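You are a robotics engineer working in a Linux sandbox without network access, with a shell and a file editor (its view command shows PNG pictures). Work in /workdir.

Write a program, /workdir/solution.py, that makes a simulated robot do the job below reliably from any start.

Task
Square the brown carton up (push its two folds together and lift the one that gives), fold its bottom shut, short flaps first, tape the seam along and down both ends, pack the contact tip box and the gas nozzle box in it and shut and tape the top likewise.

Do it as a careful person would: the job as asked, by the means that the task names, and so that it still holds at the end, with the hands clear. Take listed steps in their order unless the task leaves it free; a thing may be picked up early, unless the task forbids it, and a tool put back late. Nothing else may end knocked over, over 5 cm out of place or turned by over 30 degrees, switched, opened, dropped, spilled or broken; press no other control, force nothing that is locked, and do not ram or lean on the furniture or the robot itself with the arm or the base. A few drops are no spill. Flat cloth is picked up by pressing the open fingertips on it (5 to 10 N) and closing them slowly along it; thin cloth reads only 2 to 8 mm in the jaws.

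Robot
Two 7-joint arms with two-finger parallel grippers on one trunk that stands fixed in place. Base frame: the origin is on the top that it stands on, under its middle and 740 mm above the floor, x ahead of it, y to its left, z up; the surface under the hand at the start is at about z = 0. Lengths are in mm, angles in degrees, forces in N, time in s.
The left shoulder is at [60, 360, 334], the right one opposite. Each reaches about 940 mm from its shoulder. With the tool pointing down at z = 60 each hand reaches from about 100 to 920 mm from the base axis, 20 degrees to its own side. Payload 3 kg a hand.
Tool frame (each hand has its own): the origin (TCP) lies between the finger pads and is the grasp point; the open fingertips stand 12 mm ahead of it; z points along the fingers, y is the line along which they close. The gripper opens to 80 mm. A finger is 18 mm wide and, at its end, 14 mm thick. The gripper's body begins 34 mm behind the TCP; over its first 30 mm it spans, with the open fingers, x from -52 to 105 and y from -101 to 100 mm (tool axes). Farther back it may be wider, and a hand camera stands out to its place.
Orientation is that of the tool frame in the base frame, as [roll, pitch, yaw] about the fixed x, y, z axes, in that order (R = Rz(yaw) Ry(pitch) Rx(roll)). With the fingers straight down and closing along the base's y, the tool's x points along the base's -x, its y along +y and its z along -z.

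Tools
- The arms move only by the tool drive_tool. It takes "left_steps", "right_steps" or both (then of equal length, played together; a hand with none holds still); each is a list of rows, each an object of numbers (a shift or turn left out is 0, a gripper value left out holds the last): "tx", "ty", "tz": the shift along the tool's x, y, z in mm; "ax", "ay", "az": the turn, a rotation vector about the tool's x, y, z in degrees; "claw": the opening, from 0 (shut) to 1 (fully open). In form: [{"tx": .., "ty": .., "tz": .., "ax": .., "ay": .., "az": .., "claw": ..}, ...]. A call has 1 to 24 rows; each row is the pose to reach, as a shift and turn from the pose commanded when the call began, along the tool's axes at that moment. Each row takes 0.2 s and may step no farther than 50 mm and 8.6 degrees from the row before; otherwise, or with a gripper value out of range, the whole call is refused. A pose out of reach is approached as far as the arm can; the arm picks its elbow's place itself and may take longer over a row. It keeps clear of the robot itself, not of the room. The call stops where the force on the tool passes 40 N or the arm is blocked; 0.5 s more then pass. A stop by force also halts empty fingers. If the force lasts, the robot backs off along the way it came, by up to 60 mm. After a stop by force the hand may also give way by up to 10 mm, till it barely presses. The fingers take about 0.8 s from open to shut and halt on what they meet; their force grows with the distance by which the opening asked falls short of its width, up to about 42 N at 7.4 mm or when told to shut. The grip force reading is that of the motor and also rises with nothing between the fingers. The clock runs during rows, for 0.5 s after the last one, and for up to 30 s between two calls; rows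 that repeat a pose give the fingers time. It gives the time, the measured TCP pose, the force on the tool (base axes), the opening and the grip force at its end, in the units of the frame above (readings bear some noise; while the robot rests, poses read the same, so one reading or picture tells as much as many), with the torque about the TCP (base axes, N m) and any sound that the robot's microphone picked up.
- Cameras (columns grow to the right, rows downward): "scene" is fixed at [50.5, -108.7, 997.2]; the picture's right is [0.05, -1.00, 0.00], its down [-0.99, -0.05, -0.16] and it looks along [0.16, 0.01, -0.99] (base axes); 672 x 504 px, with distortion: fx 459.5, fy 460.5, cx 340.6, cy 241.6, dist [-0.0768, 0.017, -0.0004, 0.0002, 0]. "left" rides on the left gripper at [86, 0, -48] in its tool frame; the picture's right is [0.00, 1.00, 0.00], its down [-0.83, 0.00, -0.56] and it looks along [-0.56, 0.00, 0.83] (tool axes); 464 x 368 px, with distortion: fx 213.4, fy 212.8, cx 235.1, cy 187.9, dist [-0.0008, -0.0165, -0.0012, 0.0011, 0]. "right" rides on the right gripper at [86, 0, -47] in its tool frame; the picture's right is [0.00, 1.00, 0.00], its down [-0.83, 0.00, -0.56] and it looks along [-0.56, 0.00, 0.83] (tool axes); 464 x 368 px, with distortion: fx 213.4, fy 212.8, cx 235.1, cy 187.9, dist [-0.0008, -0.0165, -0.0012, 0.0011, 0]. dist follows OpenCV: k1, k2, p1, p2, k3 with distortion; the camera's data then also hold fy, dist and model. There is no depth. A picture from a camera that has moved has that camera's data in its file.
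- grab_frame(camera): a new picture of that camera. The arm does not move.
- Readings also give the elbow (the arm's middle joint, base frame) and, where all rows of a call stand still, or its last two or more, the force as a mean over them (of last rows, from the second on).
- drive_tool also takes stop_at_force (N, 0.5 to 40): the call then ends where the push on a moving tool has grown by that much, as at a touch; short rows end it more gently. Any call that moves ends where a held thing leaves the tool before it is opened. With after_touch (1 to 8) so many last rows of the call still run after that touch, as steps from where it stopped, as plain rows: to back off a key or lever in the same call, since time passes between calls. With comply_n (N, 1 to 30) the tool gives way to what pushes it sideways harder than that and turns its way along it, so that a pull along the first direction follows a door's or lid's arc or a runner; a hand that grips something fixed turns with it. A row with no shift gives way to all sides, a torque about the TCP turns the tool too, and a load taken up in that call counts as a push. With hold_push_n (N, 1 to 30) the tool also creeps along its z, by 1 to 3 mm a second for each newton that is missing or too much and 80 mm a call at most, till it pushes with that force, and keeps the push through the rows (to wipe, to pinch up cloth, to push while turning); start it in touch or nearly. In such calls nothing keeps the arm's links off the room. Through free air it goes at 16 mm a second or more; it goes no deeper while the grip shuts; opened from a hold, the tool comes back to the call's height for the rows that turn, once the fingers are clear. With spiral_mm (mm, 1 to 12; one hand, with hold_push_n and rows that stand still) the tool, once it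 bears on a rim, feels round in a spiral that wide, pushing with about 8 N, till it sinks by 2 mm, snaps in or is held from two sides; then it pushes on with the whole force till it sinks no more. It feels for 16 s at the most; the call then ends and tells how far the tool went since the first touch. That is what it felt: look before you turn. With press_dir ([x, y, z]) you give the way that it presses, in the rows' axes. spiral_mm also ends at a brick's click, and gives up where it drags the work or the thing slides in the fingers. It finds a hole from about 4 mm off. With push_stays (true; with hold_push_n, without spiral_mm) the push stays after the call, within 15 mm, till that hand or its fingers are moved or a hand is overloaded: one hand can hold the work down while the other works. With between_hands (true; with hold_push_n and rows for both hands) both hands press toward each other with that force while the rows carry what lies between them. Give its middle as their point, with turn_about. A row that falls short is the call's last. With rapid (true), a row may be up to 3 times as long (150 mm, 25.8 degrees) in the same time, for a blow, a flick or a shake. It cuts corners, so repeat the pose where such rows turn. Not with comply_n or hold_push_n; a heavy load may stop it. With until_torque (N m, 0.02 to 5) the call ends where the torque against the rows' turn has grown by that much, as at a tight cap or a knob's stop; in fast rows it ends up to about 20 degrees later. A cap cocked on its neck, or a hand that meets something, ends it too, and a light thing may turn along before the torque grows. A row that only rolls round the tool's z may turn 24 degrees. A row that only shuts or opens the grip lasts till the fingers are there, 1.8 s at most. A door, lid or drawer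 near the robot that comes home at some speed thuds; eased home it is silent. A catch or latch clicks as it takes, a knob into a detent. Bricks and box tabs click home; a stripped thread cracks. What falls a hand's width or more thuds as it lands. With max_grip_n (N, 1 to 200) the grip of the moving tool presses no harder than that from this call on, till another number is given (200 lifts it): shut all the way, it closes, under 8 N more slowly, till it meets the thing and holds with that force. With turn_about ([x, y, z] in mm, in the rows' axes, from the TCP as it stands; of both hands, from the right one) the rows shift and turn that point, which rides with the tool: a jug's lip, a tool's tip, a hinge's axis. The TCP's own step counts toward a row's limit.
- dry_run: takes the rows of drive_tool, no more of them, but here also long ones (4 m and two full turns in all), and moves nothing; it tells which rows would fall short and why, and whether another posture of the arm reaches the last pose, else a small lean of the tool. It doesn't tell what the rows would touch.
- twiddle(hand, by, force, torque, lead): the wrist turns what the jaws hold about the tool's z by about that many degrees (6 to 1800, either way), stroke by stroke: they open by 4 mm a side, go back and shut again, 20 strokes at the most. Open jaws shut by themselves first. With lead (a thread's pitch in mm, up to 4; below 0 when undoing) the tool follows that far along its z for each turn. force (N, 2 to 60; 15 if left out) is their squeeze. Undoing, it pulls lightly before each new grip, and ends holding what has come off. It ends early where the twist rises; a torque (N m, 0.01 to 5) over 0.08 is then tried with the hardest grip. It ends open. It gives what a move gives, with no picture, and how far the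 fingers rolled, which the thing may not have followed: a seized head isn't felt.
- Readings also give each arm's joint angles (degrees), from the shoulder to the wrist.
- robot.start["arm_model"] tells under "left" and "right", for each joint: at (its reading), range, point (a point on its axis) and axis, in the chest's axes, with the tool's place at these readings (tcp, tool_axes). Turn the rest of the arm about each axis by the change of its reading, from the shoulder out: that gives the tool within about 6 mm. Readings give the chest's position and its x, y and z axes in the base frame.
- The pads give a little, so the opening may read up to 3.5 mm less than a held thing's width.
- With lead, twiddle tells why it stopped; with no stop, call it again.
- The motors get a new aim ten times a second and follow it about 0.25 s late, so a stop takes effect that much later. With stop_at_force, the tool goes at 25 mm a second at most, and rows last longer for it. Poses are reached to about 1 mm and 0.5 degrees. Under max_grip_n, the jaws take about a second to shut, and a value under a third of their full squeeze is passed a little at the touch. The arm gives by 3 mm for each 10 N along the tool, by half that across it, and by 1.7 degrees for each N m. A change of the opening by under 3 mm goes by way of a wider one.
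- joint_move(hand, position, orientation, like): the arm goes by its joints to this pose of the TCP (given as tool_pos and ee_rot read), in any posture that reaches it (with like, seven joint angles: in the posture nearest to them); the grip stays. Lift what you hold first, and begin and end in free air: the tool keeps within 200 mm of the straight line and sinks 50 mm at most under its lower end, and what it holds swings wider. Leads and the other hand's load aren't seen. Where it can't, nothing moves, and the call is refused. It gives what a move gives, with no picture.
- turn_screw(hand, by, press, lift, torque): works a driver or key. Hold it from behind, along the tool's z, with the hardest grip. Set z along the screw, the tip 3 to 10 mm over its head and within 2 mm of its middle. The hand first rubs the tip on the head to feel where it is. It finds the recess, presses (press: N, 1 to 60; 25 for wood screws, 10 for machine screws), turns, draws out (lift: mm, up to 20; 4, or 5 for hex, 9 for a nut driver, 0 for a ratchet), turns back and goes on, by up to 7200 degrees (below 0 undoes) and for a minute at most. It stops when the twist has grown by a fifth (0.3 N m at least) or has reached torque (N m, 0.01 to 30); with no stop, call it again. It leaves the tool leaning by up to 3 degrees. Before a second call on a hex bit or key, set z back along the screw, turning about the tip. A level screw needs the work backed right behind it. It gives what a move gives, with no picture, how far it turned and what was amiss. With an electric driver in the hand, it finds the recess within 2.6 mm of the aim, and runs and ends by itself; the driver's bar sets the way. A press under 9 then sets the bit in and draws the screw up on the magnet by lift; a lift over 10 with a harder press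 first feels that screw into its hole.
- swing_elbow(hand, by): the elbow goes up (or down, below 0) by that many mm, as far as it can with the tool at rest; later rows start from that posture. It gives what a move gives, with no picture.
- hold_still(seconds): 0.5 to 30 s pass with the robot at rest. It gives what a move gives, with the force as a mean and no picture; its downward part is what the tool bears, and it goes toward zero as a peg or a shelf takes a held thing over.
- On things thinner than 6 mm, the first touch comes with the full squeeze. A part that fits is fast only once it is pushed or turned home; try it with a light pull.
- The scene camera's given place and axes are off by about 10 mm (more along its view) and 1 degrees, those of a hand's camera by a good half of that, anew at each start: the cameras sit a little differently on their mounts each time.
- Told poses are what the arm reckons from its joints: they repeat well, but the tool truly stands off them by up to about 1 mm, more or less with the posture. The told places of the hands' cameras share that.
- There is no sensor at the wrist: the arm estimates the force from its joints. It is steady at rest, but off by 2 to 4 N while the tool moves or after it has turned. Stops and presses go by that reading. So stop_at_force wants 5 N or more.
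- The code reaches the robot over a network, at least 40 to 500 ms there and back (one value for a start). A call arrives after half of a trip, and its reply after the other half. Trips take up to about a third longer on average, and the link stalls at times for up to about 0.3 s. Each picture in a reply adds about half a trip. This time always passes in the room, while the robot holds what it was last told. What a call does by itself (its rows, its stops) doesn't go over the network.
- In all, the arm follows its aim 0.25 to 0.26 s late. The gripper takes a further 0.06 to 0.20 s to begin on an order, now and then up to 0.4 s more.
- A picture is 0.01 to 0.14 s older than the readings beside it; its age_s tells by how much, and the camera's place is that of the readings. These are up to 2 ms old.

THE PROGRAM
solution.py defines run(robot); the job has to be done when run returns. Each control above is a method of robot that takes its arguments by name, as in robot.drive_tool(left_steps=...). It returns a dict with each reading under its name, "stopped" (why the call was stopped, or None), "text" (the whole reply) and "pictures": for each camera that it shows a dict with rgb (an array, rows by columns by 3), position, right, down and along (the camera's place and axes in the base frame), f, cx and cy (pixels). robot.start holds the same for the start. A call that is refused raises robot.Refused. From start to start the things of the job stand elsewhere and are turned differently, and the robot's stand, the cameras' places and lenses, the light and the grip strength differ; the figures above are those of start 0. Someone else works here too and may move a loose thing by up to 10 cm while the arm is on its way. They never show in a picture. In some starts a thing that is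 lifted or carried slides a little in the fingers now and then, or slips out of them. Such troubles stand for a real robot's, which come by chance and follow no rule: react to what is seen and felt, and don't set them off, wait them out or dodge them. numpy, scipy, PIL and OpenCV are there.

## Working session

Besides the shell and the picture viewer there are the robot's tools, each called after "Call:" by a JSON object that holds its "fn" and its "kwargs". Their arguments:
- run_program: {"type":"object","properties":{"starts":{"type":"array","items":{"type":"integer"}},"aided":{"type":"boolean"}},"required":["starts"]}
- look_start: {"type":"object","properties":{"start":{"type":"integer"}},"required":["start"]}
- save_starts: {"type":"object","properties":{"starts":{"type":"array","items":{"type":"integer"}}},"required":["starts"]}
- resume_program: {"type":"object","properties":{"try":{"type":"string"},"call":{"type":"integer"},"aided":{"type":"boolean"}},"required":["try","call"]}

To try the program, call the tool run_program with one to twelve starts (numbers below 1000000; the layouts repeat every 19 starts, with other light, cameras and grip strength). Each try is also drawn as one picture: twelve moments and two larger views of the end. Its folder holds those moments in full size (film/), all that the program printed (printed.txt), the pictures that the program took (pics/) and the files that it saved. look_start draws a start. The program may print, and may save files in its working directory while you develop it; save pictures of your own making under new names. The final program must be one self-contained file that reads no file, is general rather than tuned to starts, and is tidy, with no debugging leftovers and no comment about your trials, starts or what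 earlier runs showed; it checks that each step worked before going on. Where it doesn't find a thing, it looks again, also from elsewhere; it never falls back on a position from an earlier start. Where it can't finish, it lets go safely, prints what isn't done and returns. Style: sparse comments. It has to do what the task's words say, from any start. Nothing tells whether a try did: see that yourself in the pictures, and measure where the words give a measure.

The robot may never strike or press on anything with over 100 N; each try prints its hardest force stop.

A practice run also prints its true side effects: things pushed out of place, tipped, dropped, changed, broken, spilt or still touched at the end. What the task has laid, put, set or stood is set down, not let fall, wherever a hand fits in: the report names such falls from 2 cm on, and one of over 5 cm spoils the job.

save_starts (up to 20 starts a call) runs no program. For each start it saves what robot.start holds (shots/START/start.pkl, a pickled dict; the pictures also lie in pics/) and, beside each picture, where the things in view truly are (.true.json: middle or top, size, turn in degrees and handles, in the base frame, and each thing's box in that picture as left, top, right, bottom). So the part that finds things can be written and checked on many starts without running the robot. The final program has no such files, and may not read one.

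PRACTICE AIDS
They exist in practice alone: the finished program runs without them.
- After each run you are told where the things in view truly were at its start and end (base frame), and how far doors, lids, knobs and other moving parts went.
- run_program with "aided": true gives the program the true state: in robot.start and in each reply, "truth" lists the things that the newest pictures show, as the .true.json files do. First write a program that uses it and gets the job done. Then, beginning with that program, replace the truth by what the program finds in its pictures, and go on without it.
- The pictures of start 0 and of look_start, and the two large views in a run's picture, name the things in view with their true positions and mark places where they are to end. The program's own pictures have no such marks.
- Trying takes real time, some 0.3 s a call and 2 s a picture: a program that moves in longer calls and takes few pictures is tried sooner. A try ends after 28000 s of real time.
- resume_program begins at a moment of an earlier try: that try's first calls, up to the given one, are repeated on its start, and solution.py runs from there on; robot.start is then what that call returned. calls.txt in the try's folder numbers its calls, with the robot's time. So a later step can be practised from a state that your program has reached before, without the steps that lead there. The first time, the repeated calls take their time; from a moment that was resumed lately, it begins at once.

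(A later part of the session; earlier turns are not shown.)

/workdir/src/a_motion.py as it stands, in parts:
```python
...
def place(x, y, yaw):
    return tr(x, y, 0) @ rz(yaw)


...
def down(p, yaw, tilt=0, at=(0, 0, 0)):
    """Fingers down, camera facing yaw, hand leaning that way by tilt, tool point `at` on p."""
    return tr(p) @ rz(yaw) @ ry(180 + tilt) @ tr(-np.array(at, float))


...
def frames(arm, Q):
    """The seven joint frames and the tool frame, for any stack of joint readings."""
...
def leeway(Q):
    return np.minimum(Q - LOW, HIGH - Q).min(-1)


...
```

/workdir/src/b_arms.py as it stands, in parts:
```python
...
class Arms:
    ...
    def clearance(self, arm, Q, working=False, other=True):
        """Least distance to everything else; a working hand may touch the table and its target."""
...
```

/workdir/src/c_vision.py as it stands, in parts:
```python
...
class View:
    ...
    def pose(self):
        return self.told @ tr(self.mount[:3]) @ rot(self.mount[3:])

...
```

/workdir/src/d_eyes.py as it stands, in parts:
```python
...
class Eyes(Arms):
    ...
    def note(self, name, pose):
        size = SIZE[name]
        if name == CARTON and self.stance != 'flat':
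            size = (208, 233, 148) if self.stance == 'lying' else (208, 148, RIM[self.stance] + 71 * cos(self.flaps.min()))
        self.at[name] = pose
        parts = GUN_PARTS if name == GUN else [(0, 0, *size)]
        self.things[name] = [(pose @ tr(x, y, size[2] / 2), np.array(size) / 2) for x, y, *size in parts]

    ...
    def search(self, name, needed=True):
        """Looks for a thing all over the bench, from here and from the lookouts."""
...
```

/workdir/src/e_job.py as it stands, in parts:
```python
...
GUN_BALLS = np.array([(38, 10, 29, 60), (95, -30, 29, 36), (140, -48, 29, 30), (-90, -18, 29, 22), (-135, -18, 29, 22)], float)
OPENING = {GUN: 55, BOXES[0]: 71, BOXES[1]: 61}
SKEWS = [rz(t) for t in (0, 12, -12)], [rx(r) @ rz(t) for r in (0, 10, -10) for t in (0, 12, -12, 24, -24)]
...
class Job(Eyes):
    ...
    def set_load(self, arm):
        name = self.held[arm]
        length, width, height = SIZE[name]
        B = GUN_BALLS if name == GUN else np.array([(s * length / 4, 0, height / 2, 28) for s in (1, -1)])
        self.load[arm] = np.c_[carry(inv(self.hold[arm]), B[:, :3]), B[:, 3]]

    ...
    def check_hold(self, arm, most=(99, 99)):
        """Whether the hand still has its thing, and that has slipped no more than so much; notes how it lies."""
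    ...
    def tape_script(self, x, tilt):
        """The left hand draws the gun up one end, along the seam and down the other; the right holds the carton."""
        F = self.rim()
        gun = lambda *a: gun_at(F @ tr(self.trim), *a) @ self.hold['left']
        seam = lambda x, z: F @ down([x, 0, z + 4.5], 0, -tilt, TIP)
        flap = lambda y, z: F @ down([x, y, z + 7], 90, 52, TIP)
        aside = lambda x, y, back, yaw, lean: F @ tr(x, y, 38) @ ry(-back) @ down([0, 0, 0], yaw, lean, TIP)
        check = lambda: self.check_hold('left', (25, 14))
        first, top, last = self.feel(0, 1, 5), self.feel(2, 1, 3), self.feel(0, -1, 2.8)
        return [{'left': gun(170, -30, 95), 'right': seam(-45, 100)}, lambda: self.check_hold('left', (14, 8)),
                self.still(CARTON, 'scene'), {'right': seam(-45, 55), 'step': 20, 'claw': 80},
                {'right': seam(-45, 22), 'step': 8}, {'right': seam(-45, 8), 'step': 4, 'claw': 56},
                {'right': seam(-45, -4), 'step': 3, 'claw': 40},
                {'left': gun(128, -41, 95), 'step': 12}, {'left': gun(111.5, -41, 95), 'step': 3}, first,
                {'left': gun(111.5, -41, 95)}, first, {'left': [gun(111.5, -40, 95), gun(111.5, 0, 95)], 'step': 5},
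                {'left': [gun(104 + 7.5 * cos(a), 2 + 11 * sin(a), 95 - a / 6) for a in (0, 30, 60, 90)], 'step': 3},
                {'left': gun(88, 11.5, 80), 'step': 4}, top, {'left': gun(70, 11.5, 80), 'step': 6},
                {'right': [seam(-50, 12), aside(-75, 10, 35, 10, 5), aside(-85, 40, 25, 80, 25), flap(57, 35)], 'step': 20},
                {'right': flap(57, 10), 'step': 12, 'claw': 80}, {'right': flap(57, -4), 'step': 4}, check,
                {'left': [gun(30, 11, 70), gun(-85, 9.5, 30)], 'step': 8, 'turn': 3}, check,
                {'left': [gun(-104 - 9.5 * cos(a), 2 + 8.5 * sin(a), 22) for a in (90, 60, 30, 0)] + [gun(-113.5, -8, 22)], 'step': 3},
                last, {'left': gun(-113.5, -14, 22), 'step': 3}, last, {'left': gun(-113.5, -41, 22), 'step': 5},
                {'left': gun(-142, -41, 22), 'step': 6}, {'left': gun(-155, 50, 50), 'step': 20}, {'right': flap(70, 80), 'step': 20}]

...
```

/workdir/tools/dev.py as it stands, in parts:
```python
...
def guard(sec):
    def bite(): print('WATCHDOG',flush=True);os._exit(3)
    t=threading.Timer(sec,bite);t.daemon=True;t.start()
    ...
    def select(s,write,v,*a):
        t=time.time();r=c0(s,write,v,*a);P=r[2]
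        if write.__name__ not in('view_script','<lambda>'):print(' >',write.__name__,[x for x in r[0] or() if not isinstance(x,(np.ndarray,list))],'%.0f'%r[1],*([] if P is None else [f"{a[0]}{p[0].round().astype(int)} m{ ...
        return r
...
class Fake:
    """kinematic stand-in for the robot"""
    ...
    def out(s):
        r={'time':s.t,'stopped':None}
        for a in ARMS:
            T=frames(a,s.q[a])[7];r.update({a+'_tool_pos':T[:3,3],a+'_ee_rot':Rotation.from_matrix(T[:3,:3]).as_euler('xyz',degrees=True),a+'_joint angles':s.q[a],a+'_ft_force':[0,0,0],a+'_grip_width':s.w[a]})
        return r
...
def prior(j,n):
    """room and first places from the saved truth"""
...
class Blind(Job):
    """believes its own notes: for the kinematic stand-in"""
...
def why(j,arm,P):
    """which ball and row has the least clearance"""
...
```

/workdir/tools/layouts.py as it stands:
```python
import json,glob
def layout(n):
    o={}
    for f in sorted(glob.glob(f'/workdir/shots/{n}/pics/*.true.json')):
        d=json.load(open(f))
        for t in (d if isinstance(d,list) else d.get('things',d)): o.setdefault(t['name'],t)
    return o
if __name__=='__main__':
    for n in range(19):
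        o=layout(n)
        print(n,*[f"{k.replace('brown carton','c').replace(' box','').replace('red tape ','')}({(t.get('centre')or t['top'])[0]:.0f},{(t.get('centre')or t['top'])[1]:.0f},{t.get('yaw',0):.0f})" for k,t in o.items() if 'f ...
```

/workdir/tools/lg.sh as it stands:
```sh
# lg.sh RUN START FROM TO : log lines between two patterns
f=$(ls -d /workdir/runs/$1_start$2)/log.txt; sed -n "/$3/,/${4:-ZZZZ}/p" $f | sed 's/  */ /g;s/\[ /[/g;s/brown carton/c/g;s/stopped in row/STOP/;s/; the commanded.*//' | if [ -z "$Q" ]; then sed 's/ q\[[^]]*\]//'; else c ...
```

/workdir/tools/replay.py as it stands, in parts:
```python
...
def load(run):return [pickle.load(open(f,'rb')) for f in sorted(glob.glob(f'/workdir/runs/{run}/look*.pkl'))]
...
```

View /workdir/v/a.png

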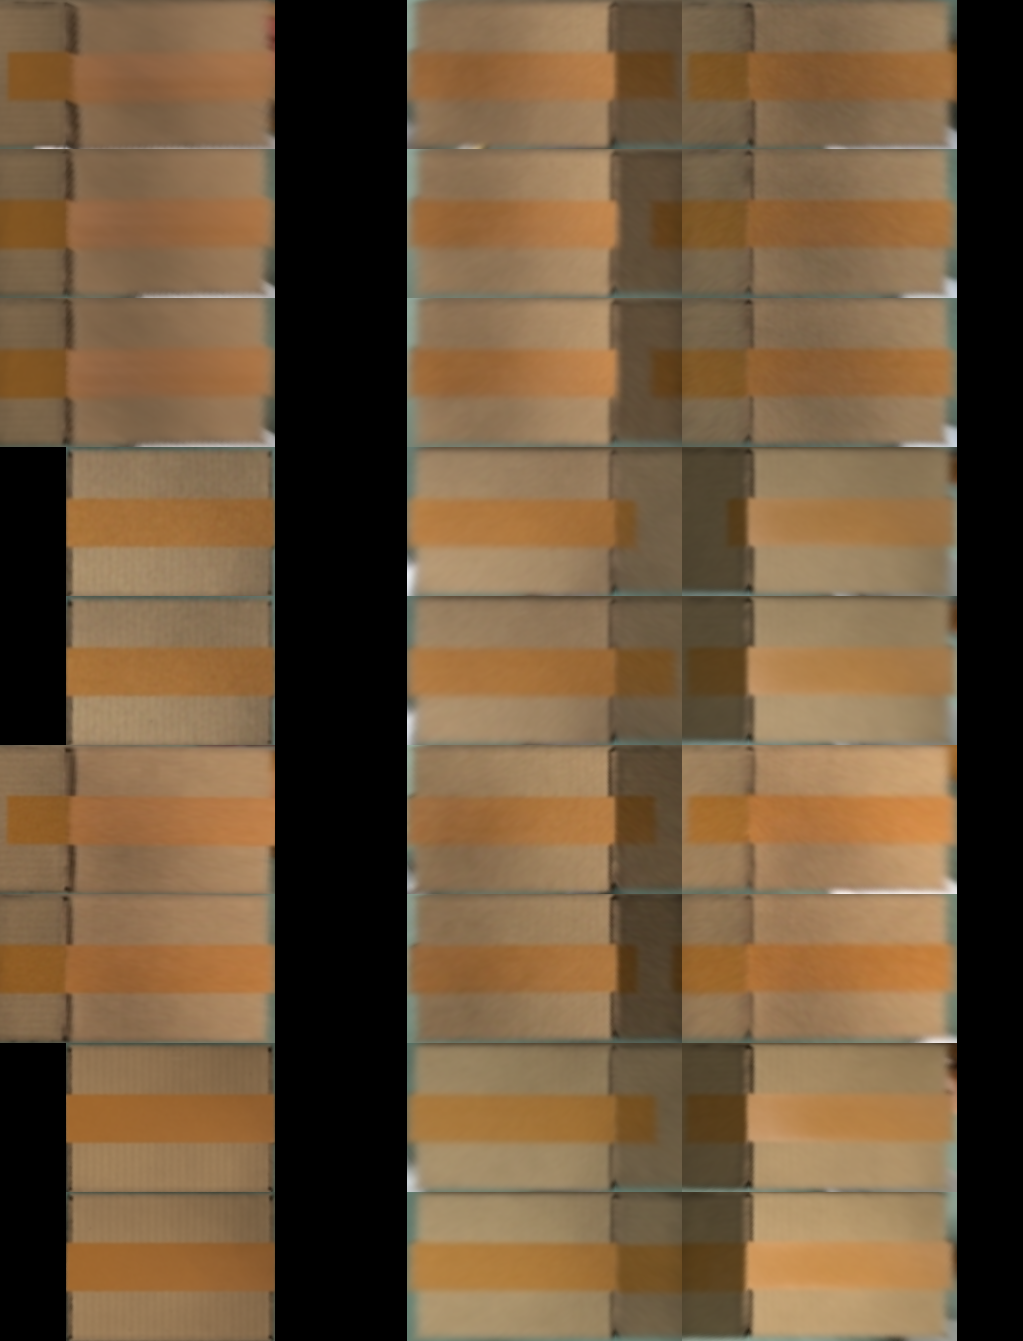

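```bash
cd /workdir; cat > exp/tw.py <<'E'
import sys,re
for run in sys.argv[1:]:
    L=[re.sub(r' +',' ',l).replace('[ ','[') for l in open(f'runs/{run}/log.txt').read().split('\n')]
    i=0
    while i<len(L):
        if 'tape_script' in L[i]:
            j=next((k for k in range(i,len(L)) if 'TAPE' in L[k]),len(L)-1);S=L[i:j+1]
            t=[k for k,l in enumerate(S) if 'trim' in l]
            if len(t)>=5:
                see=[l for l in S[:t[0]] if 'see#' in l][-1]
                print(run,S[-1],re.search(r'err.*?\] \S+',see).group(0),[l.split('true')[-1] for l in S[:t[0]] if 'hold#' in l][-1])
                f=lambda l:re.sub(r' w22.*?\]| l p\[.*?\]','',l).split(' ',1)[-1] if 'trim' not in l else l.strip()[4:]
                print('   ',' | '.join(f(l) for l in S[t[0]-1:t[2]+1]))
                print('   ',' | '.join(f(l) for l in S[t[3]-1:t[4]+2]))
            i=j
        i+=1
E
python3 exp/tw.py 046_start{39,40,46,51} | sed 's/lag//g;s/heard://g'
```

```text
046_start39  TAPE bottom up [62 64] err [-1. 7.6] 1.3  [-3.6 -0.4 -1. ] 2
    [-0.2 0.7 -0.2] 0.9d F[1 5 -1]  |  [-1.5 0. 0. ] | [-0.3 0.6 0.2] 1.2d F[1 6 0] rip |  [-2.1 0. 0. ] | [-0.4 0.8 -0.1] 1.2d F[2 5 -1] rip | [0.3 -0.1 0. ] 0.2d F[1 2 1] rip | [-0.2 1.3 2.2] 1.5d F[1 7 11] w23 q[-77 30 100 133 16 118 -125]  |  [-2.1 0. -0.7]
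    [-0.1 -0.3 -0.9] 1.0d F[3 0 -1] rip |  [-1.3 0. -0.7] | [0.1 -0.5 0.1] 1.2d F[3 -3 -1]  |  [-1.1 0. -0.7] | [0.2 -0.7 -0.5] 1.2d F[3 -4 -1] rip
046_start39  TAPE upright [8 68] err [-0.3 3.2] -0.6  [0.8 0.5 -0.4] 1
    [-0.2 0.6 0. ] 1.0d F[-5 7 -2]  |  [-1.3 0. 0. ] | [-0.3 1. -0.4] 1.2d F[-5 7 -2]  |  [-1.4 0. 0. ] | [0. 0.9 0. ] 1.1d F[-4 6 -2]  | [-0.4 -0.1 0.3] 0.3d F[-4 3 -2] rip | [0.4 -0.5 1.8] 0.3d F[-4 5 6]  |  [-1.4 0. -1.2]
    [-0.3 -0.7 0.6] 0.6d F[-1 0 -2] rip |  [-0.2 0. -1.2] | [0.1 -0.5 0.4] 0.9d F[-1 -2 -4] rip |  [0.5 0. -1.2] | [-0.4 -0.9 1. ] 1.0d F[0 -3 -2] rip
046_start39  TAPE upright [8 68] err [-0.7 3.8] -0.5  [0.6 0.6 -1.4] 1
    [0. 0.8 0.1] 1.0d F[-1 4 -2]  |  [-1.2 0. 0. ] | [-0.4 1.7 -0.3] 1.0d F[-1 4 -1]  |  [-1.3 0. 0. ] | [-0.5 0.9 -0.7] 1.0d F[-2 5 -1]  | [-0.6 0.2 -0.4] 0.2d F[0 2 -2]  | [0.3 0.6 1.8] 0.3d F[-1 4 6] rip |  [-1.3 0. -1.2]
    [-1. -0.7 0.7] 0.8d F[2 -3 1] rip, rip |  [-0.3 0. -1.2] | [-0.3 0.1 -0.3] 1.4d F[2 -2 -4] rip |  [0.2 0. -1.2] | [-0.5 -0.8 0.2] 1.2d F[1 -4 -1] rip
046_start39  TAPE upright [8 68] err [-0.4 3.3] -0.1  [0.7 -0.5 -0.2] 1
    [-0. 0.8 -0.2] 0.9d F[-1 5 -1]  |  [-1.4 0. 0. ] | [-0.1 0.6 0. ] 1.2d F[-1 5 -1]  |  [-1.9 0. 0. ] | [0.2 0.9 -0.6] 1.1d F[-3 5 -2]  | [0.6 0. -0.1] 0.2d F[-2 3 -2]  | [0.5 0.2 2.2] 0.3d F[-1 4 8] rip |  [-1.9 0. -0.8]
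    [0.6 -0.8 0.3] 0.7d F[0 -1 -2] rip, rip |  [-0.9 0. -0.8] | [-0.4 -1.4 0.6] 0.7d F[0 -3 -1]  |  [-0.7 0. -0.8] | [-0.1 -1.1 0.8] 0.6d F[1 -4 -1] rip, rip
046_start39  err [-0.1 2.6] -0.1  [0.8 0. -0.9] 1
    [0.4 1. -0.3] 0.8d F[-1 5 -4] rip |  [-1.6 0. 0. ] | [-0.4 1.2 0. ] 1.0d F[0 6 -4]  |  [-2.2 0. 0. ] | [0.2 0.8 0.2] 1.0d F[-2 5 -2] rip, rip | [0.4 0.5 -0. ] 0.3d F[-1 2 -3]  | [0.1 0.2 2.3] 0.3d F[-2 4 8] rip |  [-2.2 0. -0.7]
    [0.1 -0.5 0.1] 0.5d F[0 -3 -2] rip, rip |  [-0.9 0. -0.7] | [0.1 -0.3 -0.7] 1.1d F[-1 -2 -4] rip |  [-0.4 0. -0.7] | [-0. -0.8 0.8] 1.1d F[-1 -3 -4] rip
046_start40  TAPE bottom up [46 66] err [1.8 2.4] -0.0  [-1. 0.1 -0.3] 1
    [-0. 0.6 -0.1] 0.7d F[-2 0 -9]  |  [-2.2 0. 0. ] | [0.1 0.5 -0.6] 1.2d F[-2 2 -10]  |  [-2.9 0. 0. ] | [0.3 0.6 0.3] 1.2d F[-2 1 -8] rip | [-0. -0.3 0.6] 0.1d F[-3 -2 -9] rip | [0.5 0.3 1.6] 0.4d F[-2 -1 0]  |  [-2.9 0. -1.4]
    [0.2 -0.1 0.1] 0.2d F[-2 0 -7] rip |  [-0.4 0. -1.4] | [0.1 -1.5 0.1] 0.3d F[-1 -4 -7] rip |  [0.4 0. -1.4] | [0.4 -1.3 0.4] 0.3d F[-2 -5 -6] rip
046_start40  TAPE upright [68 68] err [1.2 -1.3] 0.0  [-0.5 0.2 -0.9] 1
    [0.5 0.7 0.1] 0.8d F[-1 4 -7]  |  [-1.9 0. 0. ] | [0.3 1.2 0.3] 1.1d F[-1 5 -6] rip |  [-2.2 0. 0. ] | [0.2 0.5 -0.5] 1.2d F[0 4 -7] rip, rip | [0.3 -0.7 0.1] 0.1d F[-1 0 -6] rip | [0.3 -0.3 1.1] 0.3d F[-1 2 2]  |  [-2.2 0. -1.9]
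    [0.2 -0.3 -0.4] 0.3d F[0 1 -4] rip |  [-0.2 0. -1.9] | [0.6 -1.4 0.2] 0.3d F[0 -2 -3] rip |  [0.6 0. -1.9] | [0.1 -1.7 0.4] 0.4d F[1 -3 -4] rip
046_start46  TAPE bottom up [24 24] err [2. 0.5] -0.2  [0.7 0.1 0.5] 0
    [0.6 0.5 0.1] 1.1d F[-3 4 -6]  |  [-1.1 0. 0. ] | [-0. 0.9 -0.6] 1.2d F[-2 3 -5]  |  [-1.5 0. 0. ] | [0.4 0.6 -0.3] 1.2d F[-4 3 -5]  | [-0.2 0.3 -0.1] 0.2d F[-3 3 -4] rip | [0.2 1.1 1.9] 1.6d F[-3 5 8] w23 q[24 -14 -3 137 22 122 -148]  |  [-1.5 0. -1.1]
    [0.9 -1.9 1.6] 0.5d F[-4 -6 2] rip, rip |  [-1.6 0. -1.1] | [0.8 -0.2 -0.3] 1.3d F[-5 0 -7]  |  [-1.3 0. -1.1] | [0.8 -1. 0. ] 0.7d F[-6 -4 -4] 
046_start46  TAPE bottom up [64 64] err [3.1 1. ] -0.2  [0.8 0. -0.2] 1
    [-0. 0.7 -0.6] 1.0d F[-4 5 0]  |  [-1.2 0. 0. ] | [-0.1 0.6 -0.4] 1.3d F[-3 8 -2] rip |  [-1.5 0. 0. ] | [0.2 0.7 -0.1] 1.2d F[-3 5 -2]  | [0. 0.2 -0.2] 0.4d F[-2 3 3] rip | [1. -0.2 2.8] 0.6d F[-2 2 15]  |  [-1.5 0. -0.2]
    [0.7 -0.5 -0.2] 0.5d F[-5 1 -1] rip |  [-0. 0. -0.2] | [0.3 -1.6 -0.5] 0.1d F[-4 -3 -4] rip |  [1.1 0. -0.2] | [0.7 -1.9 0. ] 0.5d F[-4 -2 -1] rip
046_start51  TAPE bottom up [44 64] err [-1.4 4.8] 0.4  [0. -0.4 -0.1] 1
    [-0.1 0.6 0. ] 0.8d F[-4 5 -2]  |  [-1.7 0. 0. ] | [-0.1 0.9 0. ] 1.2d F[-4 5 -3]  |  [-2.1 0. 0. ] | [0.1 0.6 -0.3] 1.3d F[-3 5 -4] rip | [0.2 -0.3 0.6] 0.1d F[-4 2 -3]  | [0.3 0.2 2.7] 0.4d F[-4 4 8] rip |  [-2.1 0. -0.3]
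    [0.1 -0.2 0.2] 0.5d F[-5 0 -5] rip |  [-0.2 0. -0.3] | [0.2 -1.1 0.4] 0.8d F[-4 -2 -5] rip |  [0.1 0. -0.3] | [-0.4 -1.3 -0.1] 0.6d F[-4 0 -7] rip
046_start51  TAPE upright [26 68] err [-1.7 9.7] 0.2  [-0.5 -0.2 -0. ] 0
    [0.4 0.8 -0.1] 1.1d F[-2 7 -1]  |  [-0.6 0. 0. ] | [0.4 1.2 0. ] 1.2d F[-2 6 -2]  |  [-0.7 0. 0. ] | [0.3 0.6 -0.1] 1.1d F[-2 7 -2] rip | [0.3 0.4 -0.1] 0.2d F[-2 3 -2]  | [0.2 0.2 1. ] 0.4d F[-2 4 5] rip |  [-0.7 0. -2. ]
    [0.2 -0.6 0.3] 0.4d F[-3 1 -2] rip, rip |  [0.9 0. -2. ] | [0. -1. 0.] 0.8d F[-3 0 -3]  |  [1.4 0. -2. ] | [0.3 -1.4 0. ] 0.8d F[-4 0 -4] rip
046_start51  TAPE upright [68 68] err [-1.5 9.7] 0.2  [0.1 -0.4 -0.3] 1
    [0.7 0.7 0.3] 0.9d F[-3 6 -2]  |  [-1.3 0. 0. ] | [0.5 0.8 0.3] 1.2d F[-4 7 -2] rip |  [-1.5 0. 0. ] | [0.5 0.6 0. ] 1.3d F[-3 8 -1] rip | [0.5 -0.4 0.2] 0.3d F[-4 4 -3] rip | [0.9 -0.4 1.5] 0.2d F[-4 4 6]  |  [-1.5 0. -1.5]
    [0.5 -0.5 -0.1] 0.3d F[-4 4 -4] rip |  [0.2 0. -1.5] | [0.1 -1.2 0.3] 0.7d F[-4 -1 -3] rip |  [0.6 0. -1.5] | [0.2 -1.3 0.6] 0.8d F[-4 -1 -4] rip
```

```bash
cd /workdir; W=170 Q=1 bash tools/lg.sh 046 46 "stand it upright 669" "ZZZ" | cut -c1-170 | head -50; grep -E "edge" runs/046_start46/log.txt | cut -c1-200; python3 - <<'E'
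import pickle,glob
last=None
for f in sorted(glob.glob('/workdir/runs/046_start46/look*.pkl')):
    d=pickle.load(open(f,'rb'));t=d['truth'].get('leaflet')
    if t and (t['centre'],t['yaw'])!=last:last=(t['centre'],t['yaw']);print(f[-7:-4],round(d['now']['time']),d['what'],last)
E
```

```text
===== stand it upright 669 20:06:02
 > roll_script [180, -13, -165, 25] -3 l[82 82 -72 173 101 149 -170] m-3 c-8 r[18 11 18 162 114 64 -158] m12 c47 2.5s
TROUBLE the arms cannot follow the planned move ['go', '<lambda>', 'turn_over', 'perform']
678 l p[533 402 400] lag[0.2 0.3 -0.3] 0.1d F[1 2 -4] w80 q[-3 -15 -2 125 0 70 -5] 
682 r p[533 -402 400] lag[-0.1 -0.3 -0.1] 0.1d F[0 -3 0] w80 q[-4 -15 -1 125 0 70 -5] 
 see#39 brown c bottom up slr 0.83 0.93 [248.1 116.4] 93.8 err [1.5 0.9] 0.1 [90. 90. 90. 90.] skew 0 90
===== stand it upright 685 20:06:21
 > roll_script [180, -13, -165, 25] -3 l[-98 -82 108 173 101 149 -170] m-3 c-8 r[17 11 18 162 113 64 -158] m12 c47 1.3s
TROUBLE the arms cannot follow the planned move ['go', '<lambda>', 'turn_over', 'perform']
Stopped: the arms cannot follow the planned move. Not done: stand it upright, pack the boxes, fold the top, tape the top, put the tape gun back.
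 see#40 red tap slr 0.71 0.87 [520.7 282.6] 90.4 err [0.7 -0.4] 0.4
 > pick_script ['red tape gun', 'right'] 12 r[7 76 65 78 -67 58 -194] m14 c79 0.0s
 > pick_script ['red tape gun', 'right'] 10 r[13 83 74 66 -76 76 -194] m11 c73 0.0s
 > pick_script ['red tape gun', 'right'] 13 r[74 53 -32 86 62 42 100] m15 c59 0.0s
 > pick_script ['red tape gun', 'right'] 14 r[55 46 -8 93 69 29 82] m30 c30 0.0s
 > pick_script ['red tape gun', 'right'] 13 r[25 77 59 53 -60 80 -188] m18 c46 0.0s
 > pick_script ['red tape gun', 'right'] 14 r[54 60 -3 59 -1 65 -38] m33 c47 0.0s
 > pick_script ['red tape gun', 'right'] 13 r[53 68 3 44 -14 78 -44] m29 c25 0.0s
 > pick_script ['red tape gun', 'right'] 13 r[53 68 3 44 -14 78 -44] m29 c25 0.0s
700 r p[533 -402 399] lag[0.2 -0.2 -0.5] 0.2d F[-1 -2 -1] w55 q[-4 -15 0 125 0 70 -5] 
 see#41 red tap r 0.71 0.74 [521. 281.9] 90.7 err [1. -1.1] 0.7
708 r p[537 228 61] lag[-0.3 -0.1 0.5] 0.3d F[-1 2 0] w55 q[52 69 3 48 -15 74 -44] 
710 r p[539 220 30] lag[-0. -0.5 0.1] 0.3d F[-1 4 0] w55 q[52 70 3 50 -16 71 -43] 
712 r p[539 220 30] lag[-0.3 -0.5 0.3] 0.3d F[-1 4 1] w22 q[51 70 3 50 -15 71 -44] 
714 r p[539 220 50] lag[-0. -0.3 0.2] 0.3d F[-1 3 -4] w22 q[51 68 3 51 -15 72 -44] 
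715 r p[540 220 92] lag[0.9 -0.5 -0.5] 0.5d F[0 3 -5] w22 q[51 64 4 52 -15 75 -44] 
 hold#42 0.30 LOST true [-1. 0.4 -19.2] 17
 > put_script ['right'] 9 r[5 27 -85 160 -142 -19 46] m12 c19 0.4s
REFUSED joint_move right [1. -16. -14. 142. -156. -25. 69.] it found no way there; nothing moved
REFUSED joint_move right [4. 23. -79. 159. -142. -21. 36.] it found no way there; nothing moved
731 swing want[0. 3. -45. 151. -147. -23. 50.] r p[324 -508 137] lag[-0.5 -0. -0.4] 0.3d F[0 1 -5] w23 q[-15 3 -30 150 -149 -23 53] 
731 swing want[4. 23. -79. 159. -142. -21. 36.] r p[324 -508 137] lag[-0.5 -0. -0.4] 0.3d F[0 1 -5] w23 q[-15 3 -30 150 -149 -23 53] 
 hold#43 0.59 [-12.4 0. -21. ] 16 true [-10. 0.1 -23.3] 16
738 r p[94 -583 55] lag[0.1 0.1 0.4] 0.4d F[-1 -1 -5] w22 q[-52 14 -46 163 -123 -13 7] 
740 r p[94 -583 39] lag[0. 0. 0.] 0.0d F[0 0 -4] w22 q[-75 14 -26 165 -113 -7 -6] STOP 5 (right hand): the force on the tool changed by as much as was asked; the comma
742 r p[94 -583 38] lag[0.1 0.1 -0.9] 0.1d F[0 0 0] w46 q[-78 14 -24 165 -114 -7 -6] 
744 r p[92 -583 97] lag[-0.5 0.2 -1.1] 0.4d F[0 0 -2] w46 q[-20 13 -75 160 -141 -22 30] 
 see#44 red tap slr 0.59 0.77 [139.1 -548.7] 19.0 err [-1.9 0.3] 0.0
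747 FAIL r p[91 -584 167] lag[0. 0. 0.] 0.0d F[0 -1 0] w46 q[46 11 -135 156 -164 -33 58] 
cpu 78 MB 249
   edge 740.0 [-350. -728.  740.  856.] {'wall fittings -728.0': array([-550., -728.]), 'leaflet': array([ 556., -156.])} [ 3.2  0.7 -7.4 -0.3  0.4  0.9 -1.5  6.5 -3.8  0.2  0.1  0.2 -1.1  2.2 -8.   0
001 6 lookout ([555.0, -158.0, 128.0], -104.0)
```

```bash
cd /workdir; W=170 Q=1 bash tools/lg.sh 046 40 "put the tape gun back" "ZZZ" | cut -c1-170 | head -50; cat exp/all.py
```

```text
===== put the tape gun back 872 20:09:55
 see#58 red tap slr 0.70 0.85 [511.3 225.3] 112.4 err [2.3 1.3] 0.4
 > pick_script ['red tape gun', 'right'] 14 r[81 60 -49 82 63 61 82] m32 c88 0.0s
 > pick_script ['red tape gun', 'right'] 14 r[81 60 -49 82 63 61 82] m32 c88 0.0s
882 r p[533 -402 400] lag[0. -0.3 0.2] 0.0d F[3 1 0] w55 q[-5 -15 0 125 0 70 -5] 
 see#59 red tap r 0.68 0.91 [509.8 221.9] 112.3 err [0.8 -2.1] 0.3
890 r p[546 181 62] lag[0.2 0. 0.4] 0.3d F[6 3 3] w55 q[80 63 -46 82 64 58 81] 
892 r p[543 187 30] lag[0. 0.1 0.2] 0.3d F[6 4 -1] w55 q[79 66 -44 80 65 56 82] 
894 r p[543 187 30] lag[0. -0. -0.1] 0.2d F[5 3 2] w22 q[79 66 -44 79 65 56 82] 
896 r p[543 186 50] lag[-0.1 -0.5 -0.1] 0.5d F[8 4 -6] w22 q[80 65 -47 80 65 58 82] 
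897 r p[543 187 92] lag[0.1 0.2 -0.4] 0.3d F[6 4 -6] w22 q[81 60 -48 82 62 61 83] 
 hold#60 0.86 [-0. 0. -0.] 0 true [2.2 -0. 0.3] 0
 > put_script ['right'] 11 r[13 -20 -99 159 152 -17 -50] m12 c23 0.1s
 hold#61 0.86 [-0. 0. -0.] 0 true [2.2 0. -0.5] 0
910 r p[85 -588 48] lag[-0.2 0.5 0.5] 0.2d F[8 5 -3] w22 q[39 -20 -124 159 142 -8 -38] 
912 r p[86 -588 31] lag[0. 0. 0.] 0.0d F[0 -1 -4] w22 q[50 -21 -134 159 140 -4 -36] STOP 5 (right hand): the force on the tool changed by as much as was asked; the comma
915 r p[85 -588 30] lag[-0.5 -0.1 -0.2] 0.5d F[0 -1 -2] w46 q[52 -20 -136 159 140 -4 -35] 
916 r p[73 -585 91] lag[0.4 0.4 -0. ] 0.7d F[0 0 -3] w46 q[10 -21 -97 160 146 -18 -46] 
 see#62 red tap slr 0.75 0.89 [135.5 -580.1] -10.7 err [-0.5 -0.1] 0.3
The carton is squared, packed, and taped at the bottom and the top.
919 FAIL r p[68 -585 142] lag[0. 0. 0.] 0.0d F[-2 0 -1] w46 q[-14 -25 -74 160 151 -28 -50] 
REFUSED joint_move right [-13. -23. -63. 159. 158. -29. -45.] it found no way there; nothing moved
921 FAIL r p[70 -585 143] lag[0. 0. 0.] 0.0d F[-2 0 0] w46 q[-14 -25 -73 159 151 -28 -50] 
cpu 73 MB 248
exec(open('/workdir/tools/dev.py').read())
guard(1500)
import traceback
for n in map(int,sys.argv[1].split(',')):
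    f=Fake(n);j=Blind(f);j.n=n;o=[];t0=time.time()
    s0=Arms.select
    def select(s,write,v,*a):
        r=s0(s,write,v,*a)
        if write.__name__=='<lambda>':return r
        if write.__name__=='pick_script' and sys._getframe(2).f_code.co_name=='shift':return r
        if r[1]<2 and r[2]:o.append(str([why(s,a,P) for a,P in r[2].items()]))
        if write.__name__!='view_script' or r[1]<5:o.append('%s%s:%.0f'%(write.__name__[:-7],''.join(a[0] for a in(r[2] or'')),r[1]))
        return r
    j.select=lambda *a:select(j,*a)
    try:
        for name,step in j.steps():step();o.append('|')
    except Trouble as e:o.append('TROUBLE '+str(e))
    print(n,*o,'sim %.0f cpu %.0f'%(f.t,time.time()-t0),j.work[0,3],flush=True)
```

```bash
cd /workdir; python3 - <<'E'
import pickle,glob,numpy as np,cv2
ims=[]
for f in sorted(glob.glob('/workdir/runs/046_start46/look*.pkl')):
    d=pickle.load(open(f,'rb'))
    if 'scene' in d['pics']:
        im=np.ascontiguousarray(np.asarray(d['pics']['scene']['rgb'],'u1')[0:230,220:540]);cv2.putText(im,f"{f[-7:-4]} {d['now']['time']:.0f}",(3,14),0,.5,(255,0,0),1);ims.append(im)
ims=ims[:16]
cv2.imwrite('v/a.png',np.vstack([np.hstack(ims[i:i+4]) for i in range(0,16,4)])[...,::-1])
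E
```

```text
(no output)
```

View /workdir/v/a.png

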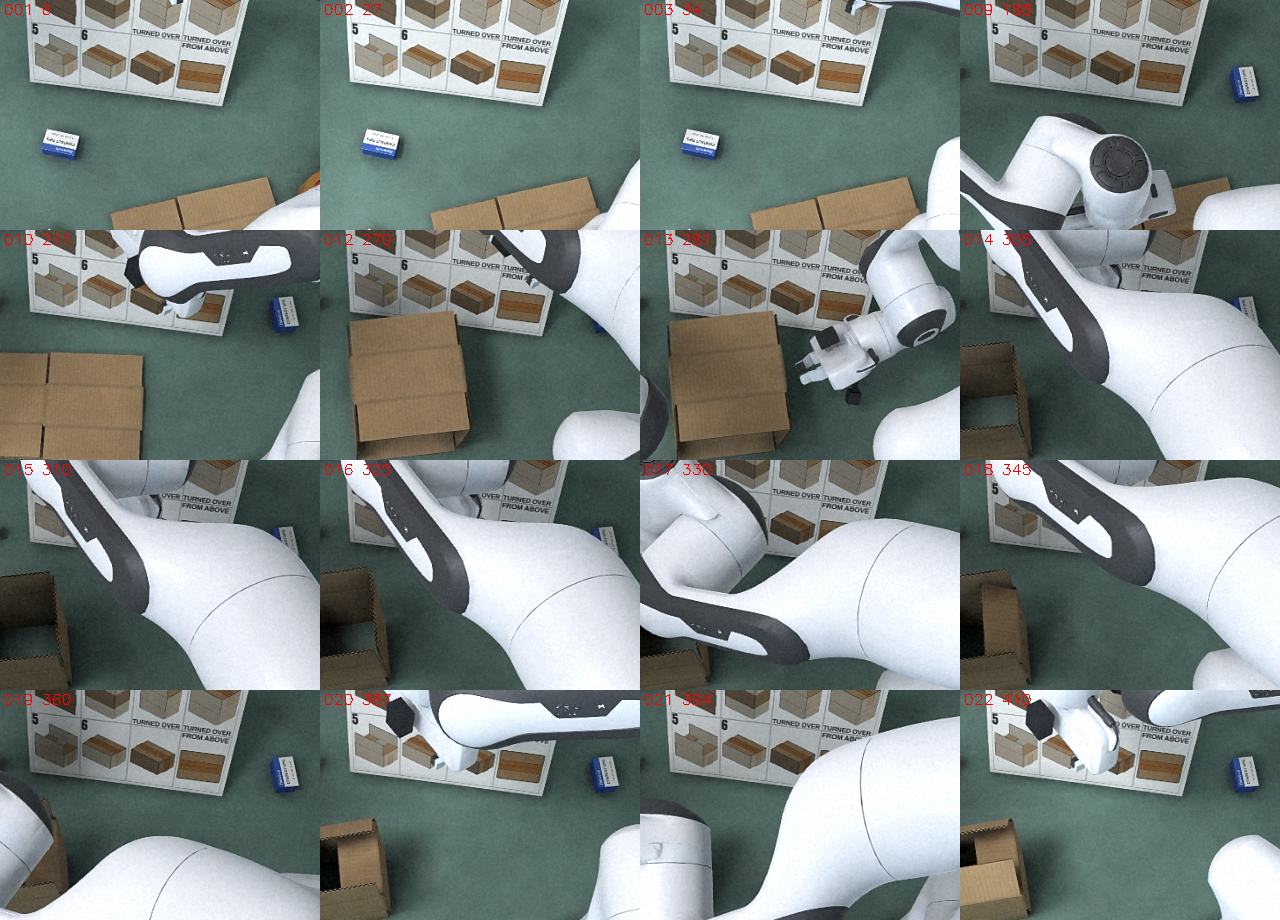

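```bash
cd /workdir; python3 - <<'E'
import pickle,glob,numpy as np,cv2
ims=[]
for f in sorted(glob.glob('/workdir/runs/046_start46/look*.pkl')):
    d=pickle.load(open(f,'rb'))
    if 'scene' in d['pics']:
        im=np.ascontiguousarray(np.asarray(d['pics']['scene']['rgb'],'u1')[0:130,220:540]);cv2.putText(im,f"{f[-7:-4]} {d['now']['time']:.0f}",(3,14),0,.5,(255,0,0),1);ims.append(im)
ims=ims[-8:]
cv2.imwrite('v/a.png',np.vstack([np.hstack(ims[i:i+4]) for i in range(0,8,4)])[...,::-1])
E
tail -30 runs/046_start46/calls.txt | cut -c1-150
```

```text
370 699.6 s drive_tool
371 702.1 s joint_move
372 704.7 s joint_move
373 706.0 s joint_move
374 706.2 s grab_frame
375 708.2 s drive_tool
376 710.3 s drive_tool
377 712.4 s drive_tool
378 713.6 s drive_tool
379 714.9 s drive_tool
380 715.1 s grab_frame
381 719.3 s joint_move
382 721.1 s joint_move
383 723.8 s joint_move
384 726.7 s joint_move
385 729.2 s joint_move
386 731.2 s joint_move
387 734.0 s joint_move
388 735.2 s joint_move
389 735.4 s grab_frame
390 737.7 s drive_tool
391 739.7 s drive_tool
392 742.1 s drive_tool
393 743.6 s drive_tool
394 743.8 s grab_frame
395 744.1 s grab_frame
396 744.4 s grab_frame
397 747.1 s drive_tool
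398 750.1 s joint_move
399 753.8 s joint_move
```

View /workdir/v/a.png

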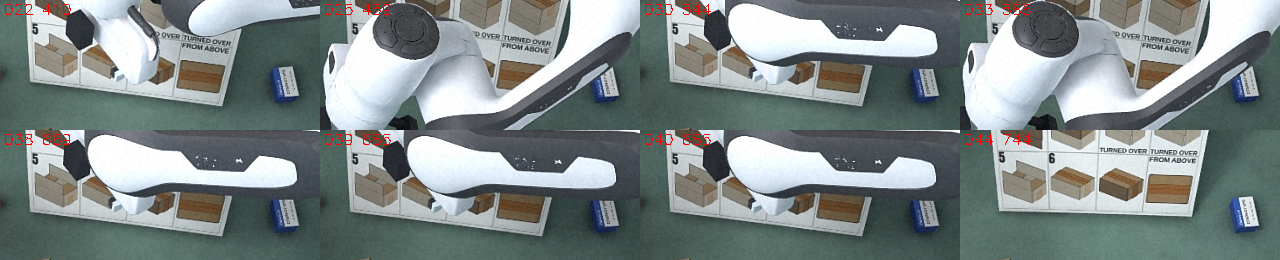

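```bash
cd /workdir; ls runs/046_start46 | grep -v look; ls runs/046_start46/film; ls runs/046_start46/pics | tail -8; grep -n "leaflet" runs/045_start46/printed.txt | head -3; grep -A12 "Stopped" runs/045_start46/log.txt | grep -vE "pick_script" | cut -c1-150 | sed 's/  */ /g'; tail -22 runs/045_start46/log.txt | cut -c1-150 | sed 's/  */ /g'
```

```text
calls.txt
film
film.png
log.txt
pics
printed.txt
solution.py
00_0s.png
01_34s.png
02_89s.png
03_128s.png
04_198s.png
05_282s.png
06_379s.png
07_459s.png
08_541s.png
09_586s.png
10_685s.png
11_754s.png
438_right.json
438_right.png
443_scene.json
443_scene.png
444_left.json
444_left.png
445_right.json
445_right.png
Stopped: could not fold the flaps. Not done: fold the bottom, tape the bottom, stand it upright, pack the boxes, fold the top, tape the top, put the t
 see#66 red tap slr 0.66 0.87 [520.6 283.4] 90.0 err [0.6 0.4] -0.0
877 r p[ 533 -401 400] lag[-0.1 0.4 -0.3] 0.3d F[-2 -3 -1] w55 q[ -5 -15 0 125 0 70 -5] 
 see#67 red tap r 0.63 0.78 [520.3 280.8] 90.4 err [ 0.3 -2.2] 0.4
885 r p[537 227 62] lag[ 0.5 -0. 0.7] 0.2d F[-2 2 2] w55 q[ 41 71 27 47 -38 78 -37] 
 > pick_script ['red tape gun', 'right'] 14 r[ 36 64 29 58 -31 69 -26] m29 c35 0.0s
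 > pick_script ['red tape gun', 'right'] 10 r[ 44 71 26 42 -36 82 -38] m26 c20 0.0s
 > pick_script ['red tape gun', 'right'] 10 r[ 44 71 26 42 -36 82 -38] m26 c20 0.0s
877 r p[ 533 -401 400] lag[-0.1 0.4 -0.3] 0.3d F[-2 -3 -1] w55 q[ -5 -15 0 125 0 70 -5] 
 see#67 red tap r 0.63 0.78 [520.3 280.8] 90.4 err [ 0.3 -2.2] 0.4
885 r p[537 227 62] lag[ 0.5 -0. 0.7] 0.2d F[-2 2 2] w55 q[ 41 71 27 47 -38 78 -37] 
887 r p[538 218 30] lag[-0.1 -0.4 0.5] 0.2d F[-2 2 0] w55 q[ 40 72 27 50 -38 75 -36] 
889 r p[538 219 31] lag[-0.1 -0.3 0.6] 0.4d F[-2 2 1] w22 q[ 40 72 27 50 -38 75 -36] 
891 r p[537 219 50] lag[-0.7 -0.2 0. ] 0.5d F[-1 2 -4] w22 q[ 40 70 26 50 -38 76 -36] 
892 r p[538 218 93] lag[ 0.1 -0.6 0.7] 0.1d F[-1 2 -5] w22 q[ 39 66 27 53 -37 78 -37] 
 hold#68 0.35 LOST true [ -0.1 -0.2 -20.7] 18
 > put_script ['right'] 10 r[ 4 25 -83 159 -147 -19 52] m13 c20 0.3s
REFUSED joint_move right [ 4. 25. -83. 159. -147. -19. 52.] it found no way there; nothing moved
REFUSED joint_move right [ 2. 8. -54. 155. -97. -8. 40.] it found no way there; nothing moved
 hold#69 0.42 LOST true [ 1. -0.5 -22.7] 16
914 r p[ 86 -587 48] lag[ 0.8 -0.3 0.2] 0.1d F[-2 -3 -2] w22 q[ -17 25 -63 160 -136 -10 41] 
916 r p[ 86 -587 35] lag[0. 0. 0.] 0.0d F[0 0 4] w22 q[ -24 25 -56 159 -134 -7 38] stopped in row 5 (right hand): the force on the tool cha
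918 r p[ 86 -587 34] lag[-0.3 0.1 -0.3] 0.4d F[ 0 -1 0] w46 q[ -26 24 -55 159 -134 -6 38] 
919 r p[ 100 -581 90] lag[-0.7 0.3 0.3] 0.3d F[1 0 0] w46 q[ 8 27 -84 160 -140 -20 48] 
 see#70 red tap slr 0.54 0.82 [ 142.9 -548.2] 18.7 err [-1.1 0.8] -0.3
922 FAIL r p[ 106 -578 141] lag[0. 0. 0.] 0.0d F[ 0 0 -1] w46 q[ 26 32 -102 160 -147 -30 54] 
cpu 60 MB 248
```

```bash
cd /workdir; sed -n 1,12p tools/dev.py; cat > exp/wk.py <<'E'
exec(open('/workdir/tools/dev.py').read())
guard(500)
n=int(sys.argv[1]);f=Fake(n);j=Blind(f);j.n=n;prior(j,n)
for b in (*BOXES,GUN):j.things.pop(b)
for a in ARMS:f.q[a]=REST.copy();f.T[a]=frames(a,REST)[7]
j.now=f.out();j.aim={a:j.pose(a) for a in ARMS};j.flaps[:]=40
for x in (250,265,280,300):
  for y in (70,90,110,130):
    j.work=place(x,y,90);j.stance='bottom up';j.note(CARTON,j.work);o=[]
    v,w,P=j.select(j.roll_script,[(180,-13,r,l) for r in(-165,-180) for l in(15,25)],99);o.append('roll %.0f %s'%(w,v and v[2:]))
    if P and w<4:o.append(str([why(j,a,p)[:70] for a,p in P.items() if min(leeway(p).min(),j.clearance(a,p,True,False).min()/2)<5]))
    j.stance='upright';j.note(CARTON,j.work);j.held['left']=GUN
    for tilt in (3,12,22,28):
        j.hold['left']=down([-45,-17.4,30],180,tilt);j.set_load('left')
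        o.append('%.0f'%j.select(j.tape_script,[(-10,27)],99)[1])
    j.load['left']=[];print(x,y,*o,flush=True)
E
(python3 exp/wk.py 8 > /tmp/o8 &  python3 exp/wk.py 0 > /tmp/o0; wait); cat /tmp/o8 /tmp/o0
```

```text
"""dev harness: loads src/*.py into one namespace, adds logging and truth"""
import sys,glob,os,time,threading,pickle
for _f in sorted(glob.glob('/workdir/src/[a-z]_*.py')): exec(compile(open(_f).read(),_f,'exec'))
np.set_printoptions(precision=1,suppress=True,linewidth=200)
def guard(sec):
    def bite(): print('WATCHDOG',flush=True);os._exit(3)
    t=threading.Timer(sec,bite);t.daemon=True;t.start()
def log(s,arms,tag=''):
    r=s.now
    for a in arms:
        print(f"{r['time']:.0f} {tag}{a[0]} p{np.round(r[a+'_tool_pos']).astype(int)} lag{s.lag(a)} {gap(s.pose(a),s.aim[a])[1]:.1f}d F{np.round(s.force(a)).astype(int)} w{s.width(a):.0f} q{np.round(s.joints(a)).astype(int)}",(r['stopped'] or '')[:95],*[f'{k}:{v}' for k,v in r.items() if not k.startswith(('left','right','chest','time','text','stop','truth','pictures'))])
def patch():
250 70 roll 2 (-165, 15) ["left row 29/30 c18 leeway 1 [(18, 'stump', 0), (65, 'table', 0)]"] -5 -5 -55 -55
250 90 roll 3 (-165, 15) ["left row 29/30 c8 leeway 2 [(8, 'stump', 0), (65, 'table', 0)]"] 0 3 3 -55
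250 110 roll 2 (-165, 25) ["left row 29/30 c2 leeway 1 [(2, 'stump', 0), (72, 'table', 0)]"] -2 -1 -1 -1
250 130 roll -0 (-165, 25) ["left row 29/30 c-2 leeway 3 [(-2, 'stump', 0), (19, 'brown carton', 8)"] -1 -0 0 0
265 70 roll 4 (-165, 15) -9 -6 -55 -55
265 90 roll 5 (-165, 15) -9 -9 -8 -56
265 110 roll 6 (-165, 15) -4 -1 5 8
265 130 roll 7 (-165, 15) -2 1 7 7
280 70 roll 6 (-165, 15) -15 -11 -54 -54
280 90 roll 7 (-165, 15) -12 -9 -54 -54
280 110 roll 8 (-165, 15) -10 -7 -1 -54
280 130 roll 9 (-165, 15) -7 -4 2 6
300 70 roll 9 (-165, 15) -23 -54 -54 -54
300 90 roll 10 (-165, 15) -20 -17 -54 -54
300 110 roll 10 (-165, 15) -18 -15 -54 -54
300 130 roll 11 (-165, 15) -16 -13 -7 -54
250 70 roll 2 (-165, 15) ["left row 29/30 c18 leeway 1 [(18, 'stump', 0), (65, 'table', 0)]"] -4 -3 -55 -55
250 90 roll 3 (-165, 15) ["left row 29/30 c8 leeway 2 [(8, 'stump', 0), (65, 'table', 0)]"] 3 3 3 -55
250 110 roll 2 (-165, 25) ["left row 29/30 c2 leeway 1 [(2, 'stump', 0), (72, 'table', 0)]"] -1 -1 -1 -1
250 130 roll -0 (-165, 25) ["left row 29/30 c-2 leeway 3 [(-2, 'stump', 0), (19, 'brown carton', 8)"] -1 0 0 0
265 70 roll 4 (-165, 15) 0 1 -55 -55
265 90 roll 5 (-165, 15) -8 -8 -7 -56
265 110 roll 6 (-165, 15) -1 7 8 8
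265 130 roll 7 (-165, 15) -2 6 7 7
280 70 roll 6 (-165, 15) -6 2 -54 -54
280 90 roll 7 (-165, 15) -6 2 -54 -54
280 110 roll 8 (-165, 15) -8 0 6 -54
280 130 roll 9 (-165, 15) -8 0 11 13
300 70 roll 9 (-165, 15) -15 -54 -54 -54
300 90 roll 10 (-165, 15) -15 -7 -54 -54
300 110 roll 10 (-165, 15) -16 -8 -54 -54
300 130 roll 11 (-165, 15) -17 -8 3 -54
```

```bash
cd /workdir; python3 - <<'E'
import re
s=open('src/e_job.py').read()
s=s.replace("""        return [{'left': gun(170, -30, 95), 'right': seam(-45, 100)}, lambda: self.check_hold('left', (14, 8)),""","""        return [{'left': gun(160, -30, LEAN), 'right': seam(-45, 100)}, lambda: self.check_hold('left', (14, 8)),""")
s=s.replace("""{'left': gun(128, -41, 95), 'step': 12}, {'left': gun(111.5, -41, 95), 'step': 3}, first,
                {'left': gun(111.5, -41, 95)}, first, {'left': [gun(111.5, -40, 95), gun(111.5, 0, 95)], 'step': 5},
                {'left': [gun(104 + 7.5 * cos(a), 2 + 11 * sin(a), 95 - a / 6) for a in (0, 30, 60, 90)], 'step': 3},""",
"""{'left': gun(128, -41, LEAN), 'step': 12}, {'left': gun(109.5, -41, LEAN), 'step': 3}, first,
                {'left': gun(109.5, -41, LEAN)}, first, {'left': [gun(109.5, -40, LEAN), gun(109.5, 0, LEAN)], 'step': 4},
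                {'left': [gun(104 + 5.5 * cos(a), 2 + 11 * sin(a), LEAN + (80 - LEAN) * a / 90) for a in (0, 30, 60, 90)], 'step': 3, 'turn': 4},""")
s=s.replace("OPENING = {GUN","LEAN = 110\nOPENING = {GUN")
open('src/e_job.py','w').write(s)
E
cat > exp/wk.py <<'E'
exec(open('/workdir/tools/dev.py').read())
guard(500)
n=int(sys.argv[1]);f=Fake(n);j=Blind(f);j.n=n;prior(j,n)
for b in (*BOXES,GUN):j.things.pop(b)
for a in ARMS:f.q[a]=REST.copy();f.T[a]=frames(a,REST)[7]
j.now=f.out();j.aim={a:j.pose(a) for a in ARMS};j.flaps[:]=40
for x,y in eval(sys.argv[2]):
    j.work=place(x,y,90);o=[]
    j.held['left']=GUN;j.hold['left']=down([-45,-17.4,30],180,25);j.set_load('left')
    for j.stance in RIM:
      j.note(CARTON,j.work);o.append(j.stance)
      for LEAN in (95,110,120,130):
        v,w,P=j.select(j.tape_script,[(-10,27)],99);o.append('%.0f'%w)
      if P:o.append(why(j,'left',P['left'])[5:60])
    print(x,y,*o,flush=True)
E
(python3 exp/wk.py 8 "[(265,115),(265,130),(275,135),(280,150)]" > /tmp/o8 &  python3 exp/wk.py 1 "[(270,115),(270,130),(270,145),(290,135)]" > /tmp/o0; wait); cat /tmp/o8 /tmp/o0
```

```text
265 115 bottom up 4 4 4 4 row 14/71 c37 leeway 15 [(37, 'stump', 0), (185, 'brown upright 7 7 7 7 row 61/71 c14 leeway 13 [(14, 'leaflet', 15), (95, 'bro
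265 130 bottom up 7 7 6 6 row 18/71 c20 leeway 26 [(20, 'stump', 0), (172, 'brown upright 7 7 7 7 row 61/71 c17 leeway 11 [(17, 'leaflet', 15), (110, 'br
275 135 bottom up 8 8 8 8 row 18/71 c25 leeway 19 [(25, 'stump', 0), (172, 'brown upright 6 6 6 6 row 61/71 c10 leeway 11 [(10, 'leaflet', 15), (108, 'br
280 150 bottom up 4 4 4 4 row 19/71 c25 leeway 17 [(25, 'stump', 0), (169, 'brown upright 6 5 5 5 row 61/71 c9 leeway 9 [(9, 'leaflet', 15), (117, 'brown
270 115 bottom up 8 8 6 5 row 14/71 c42 leeway 9 [(42, 'stump', 0), (150, 'back', upright 10 10 3 3 row 15/71 c40 leeway 9 [(40, 'stump', 0), (159, 'back',
270 130 bottom up 8 7 5 4 row 18/71 c42 leeway 9 [(42, 'stump', 0), (150, 'back', upright 10 7 5 3 row 16/71 c44 leeway 2 [(44, 'stump', 0), (159, 'back',
270 145 bottom up 3 3 3 3 row 18/71 c33 leeway 15 [(33, 'stump', 0), (148, 'back' upright 10 5 5 4 row 16/71 c41 leeway 9 [(41, 'stump', 0), (156, 'back',
290 135 bottom up 13 9 3 3 row 18/71 c57 leeway 3 [(57, 'stump', 0), (154, 'back', upright 13 12 4 -1 row 8/71 c54 leeway 9 [(67, 'stump', 0), (162, 'back', 
```

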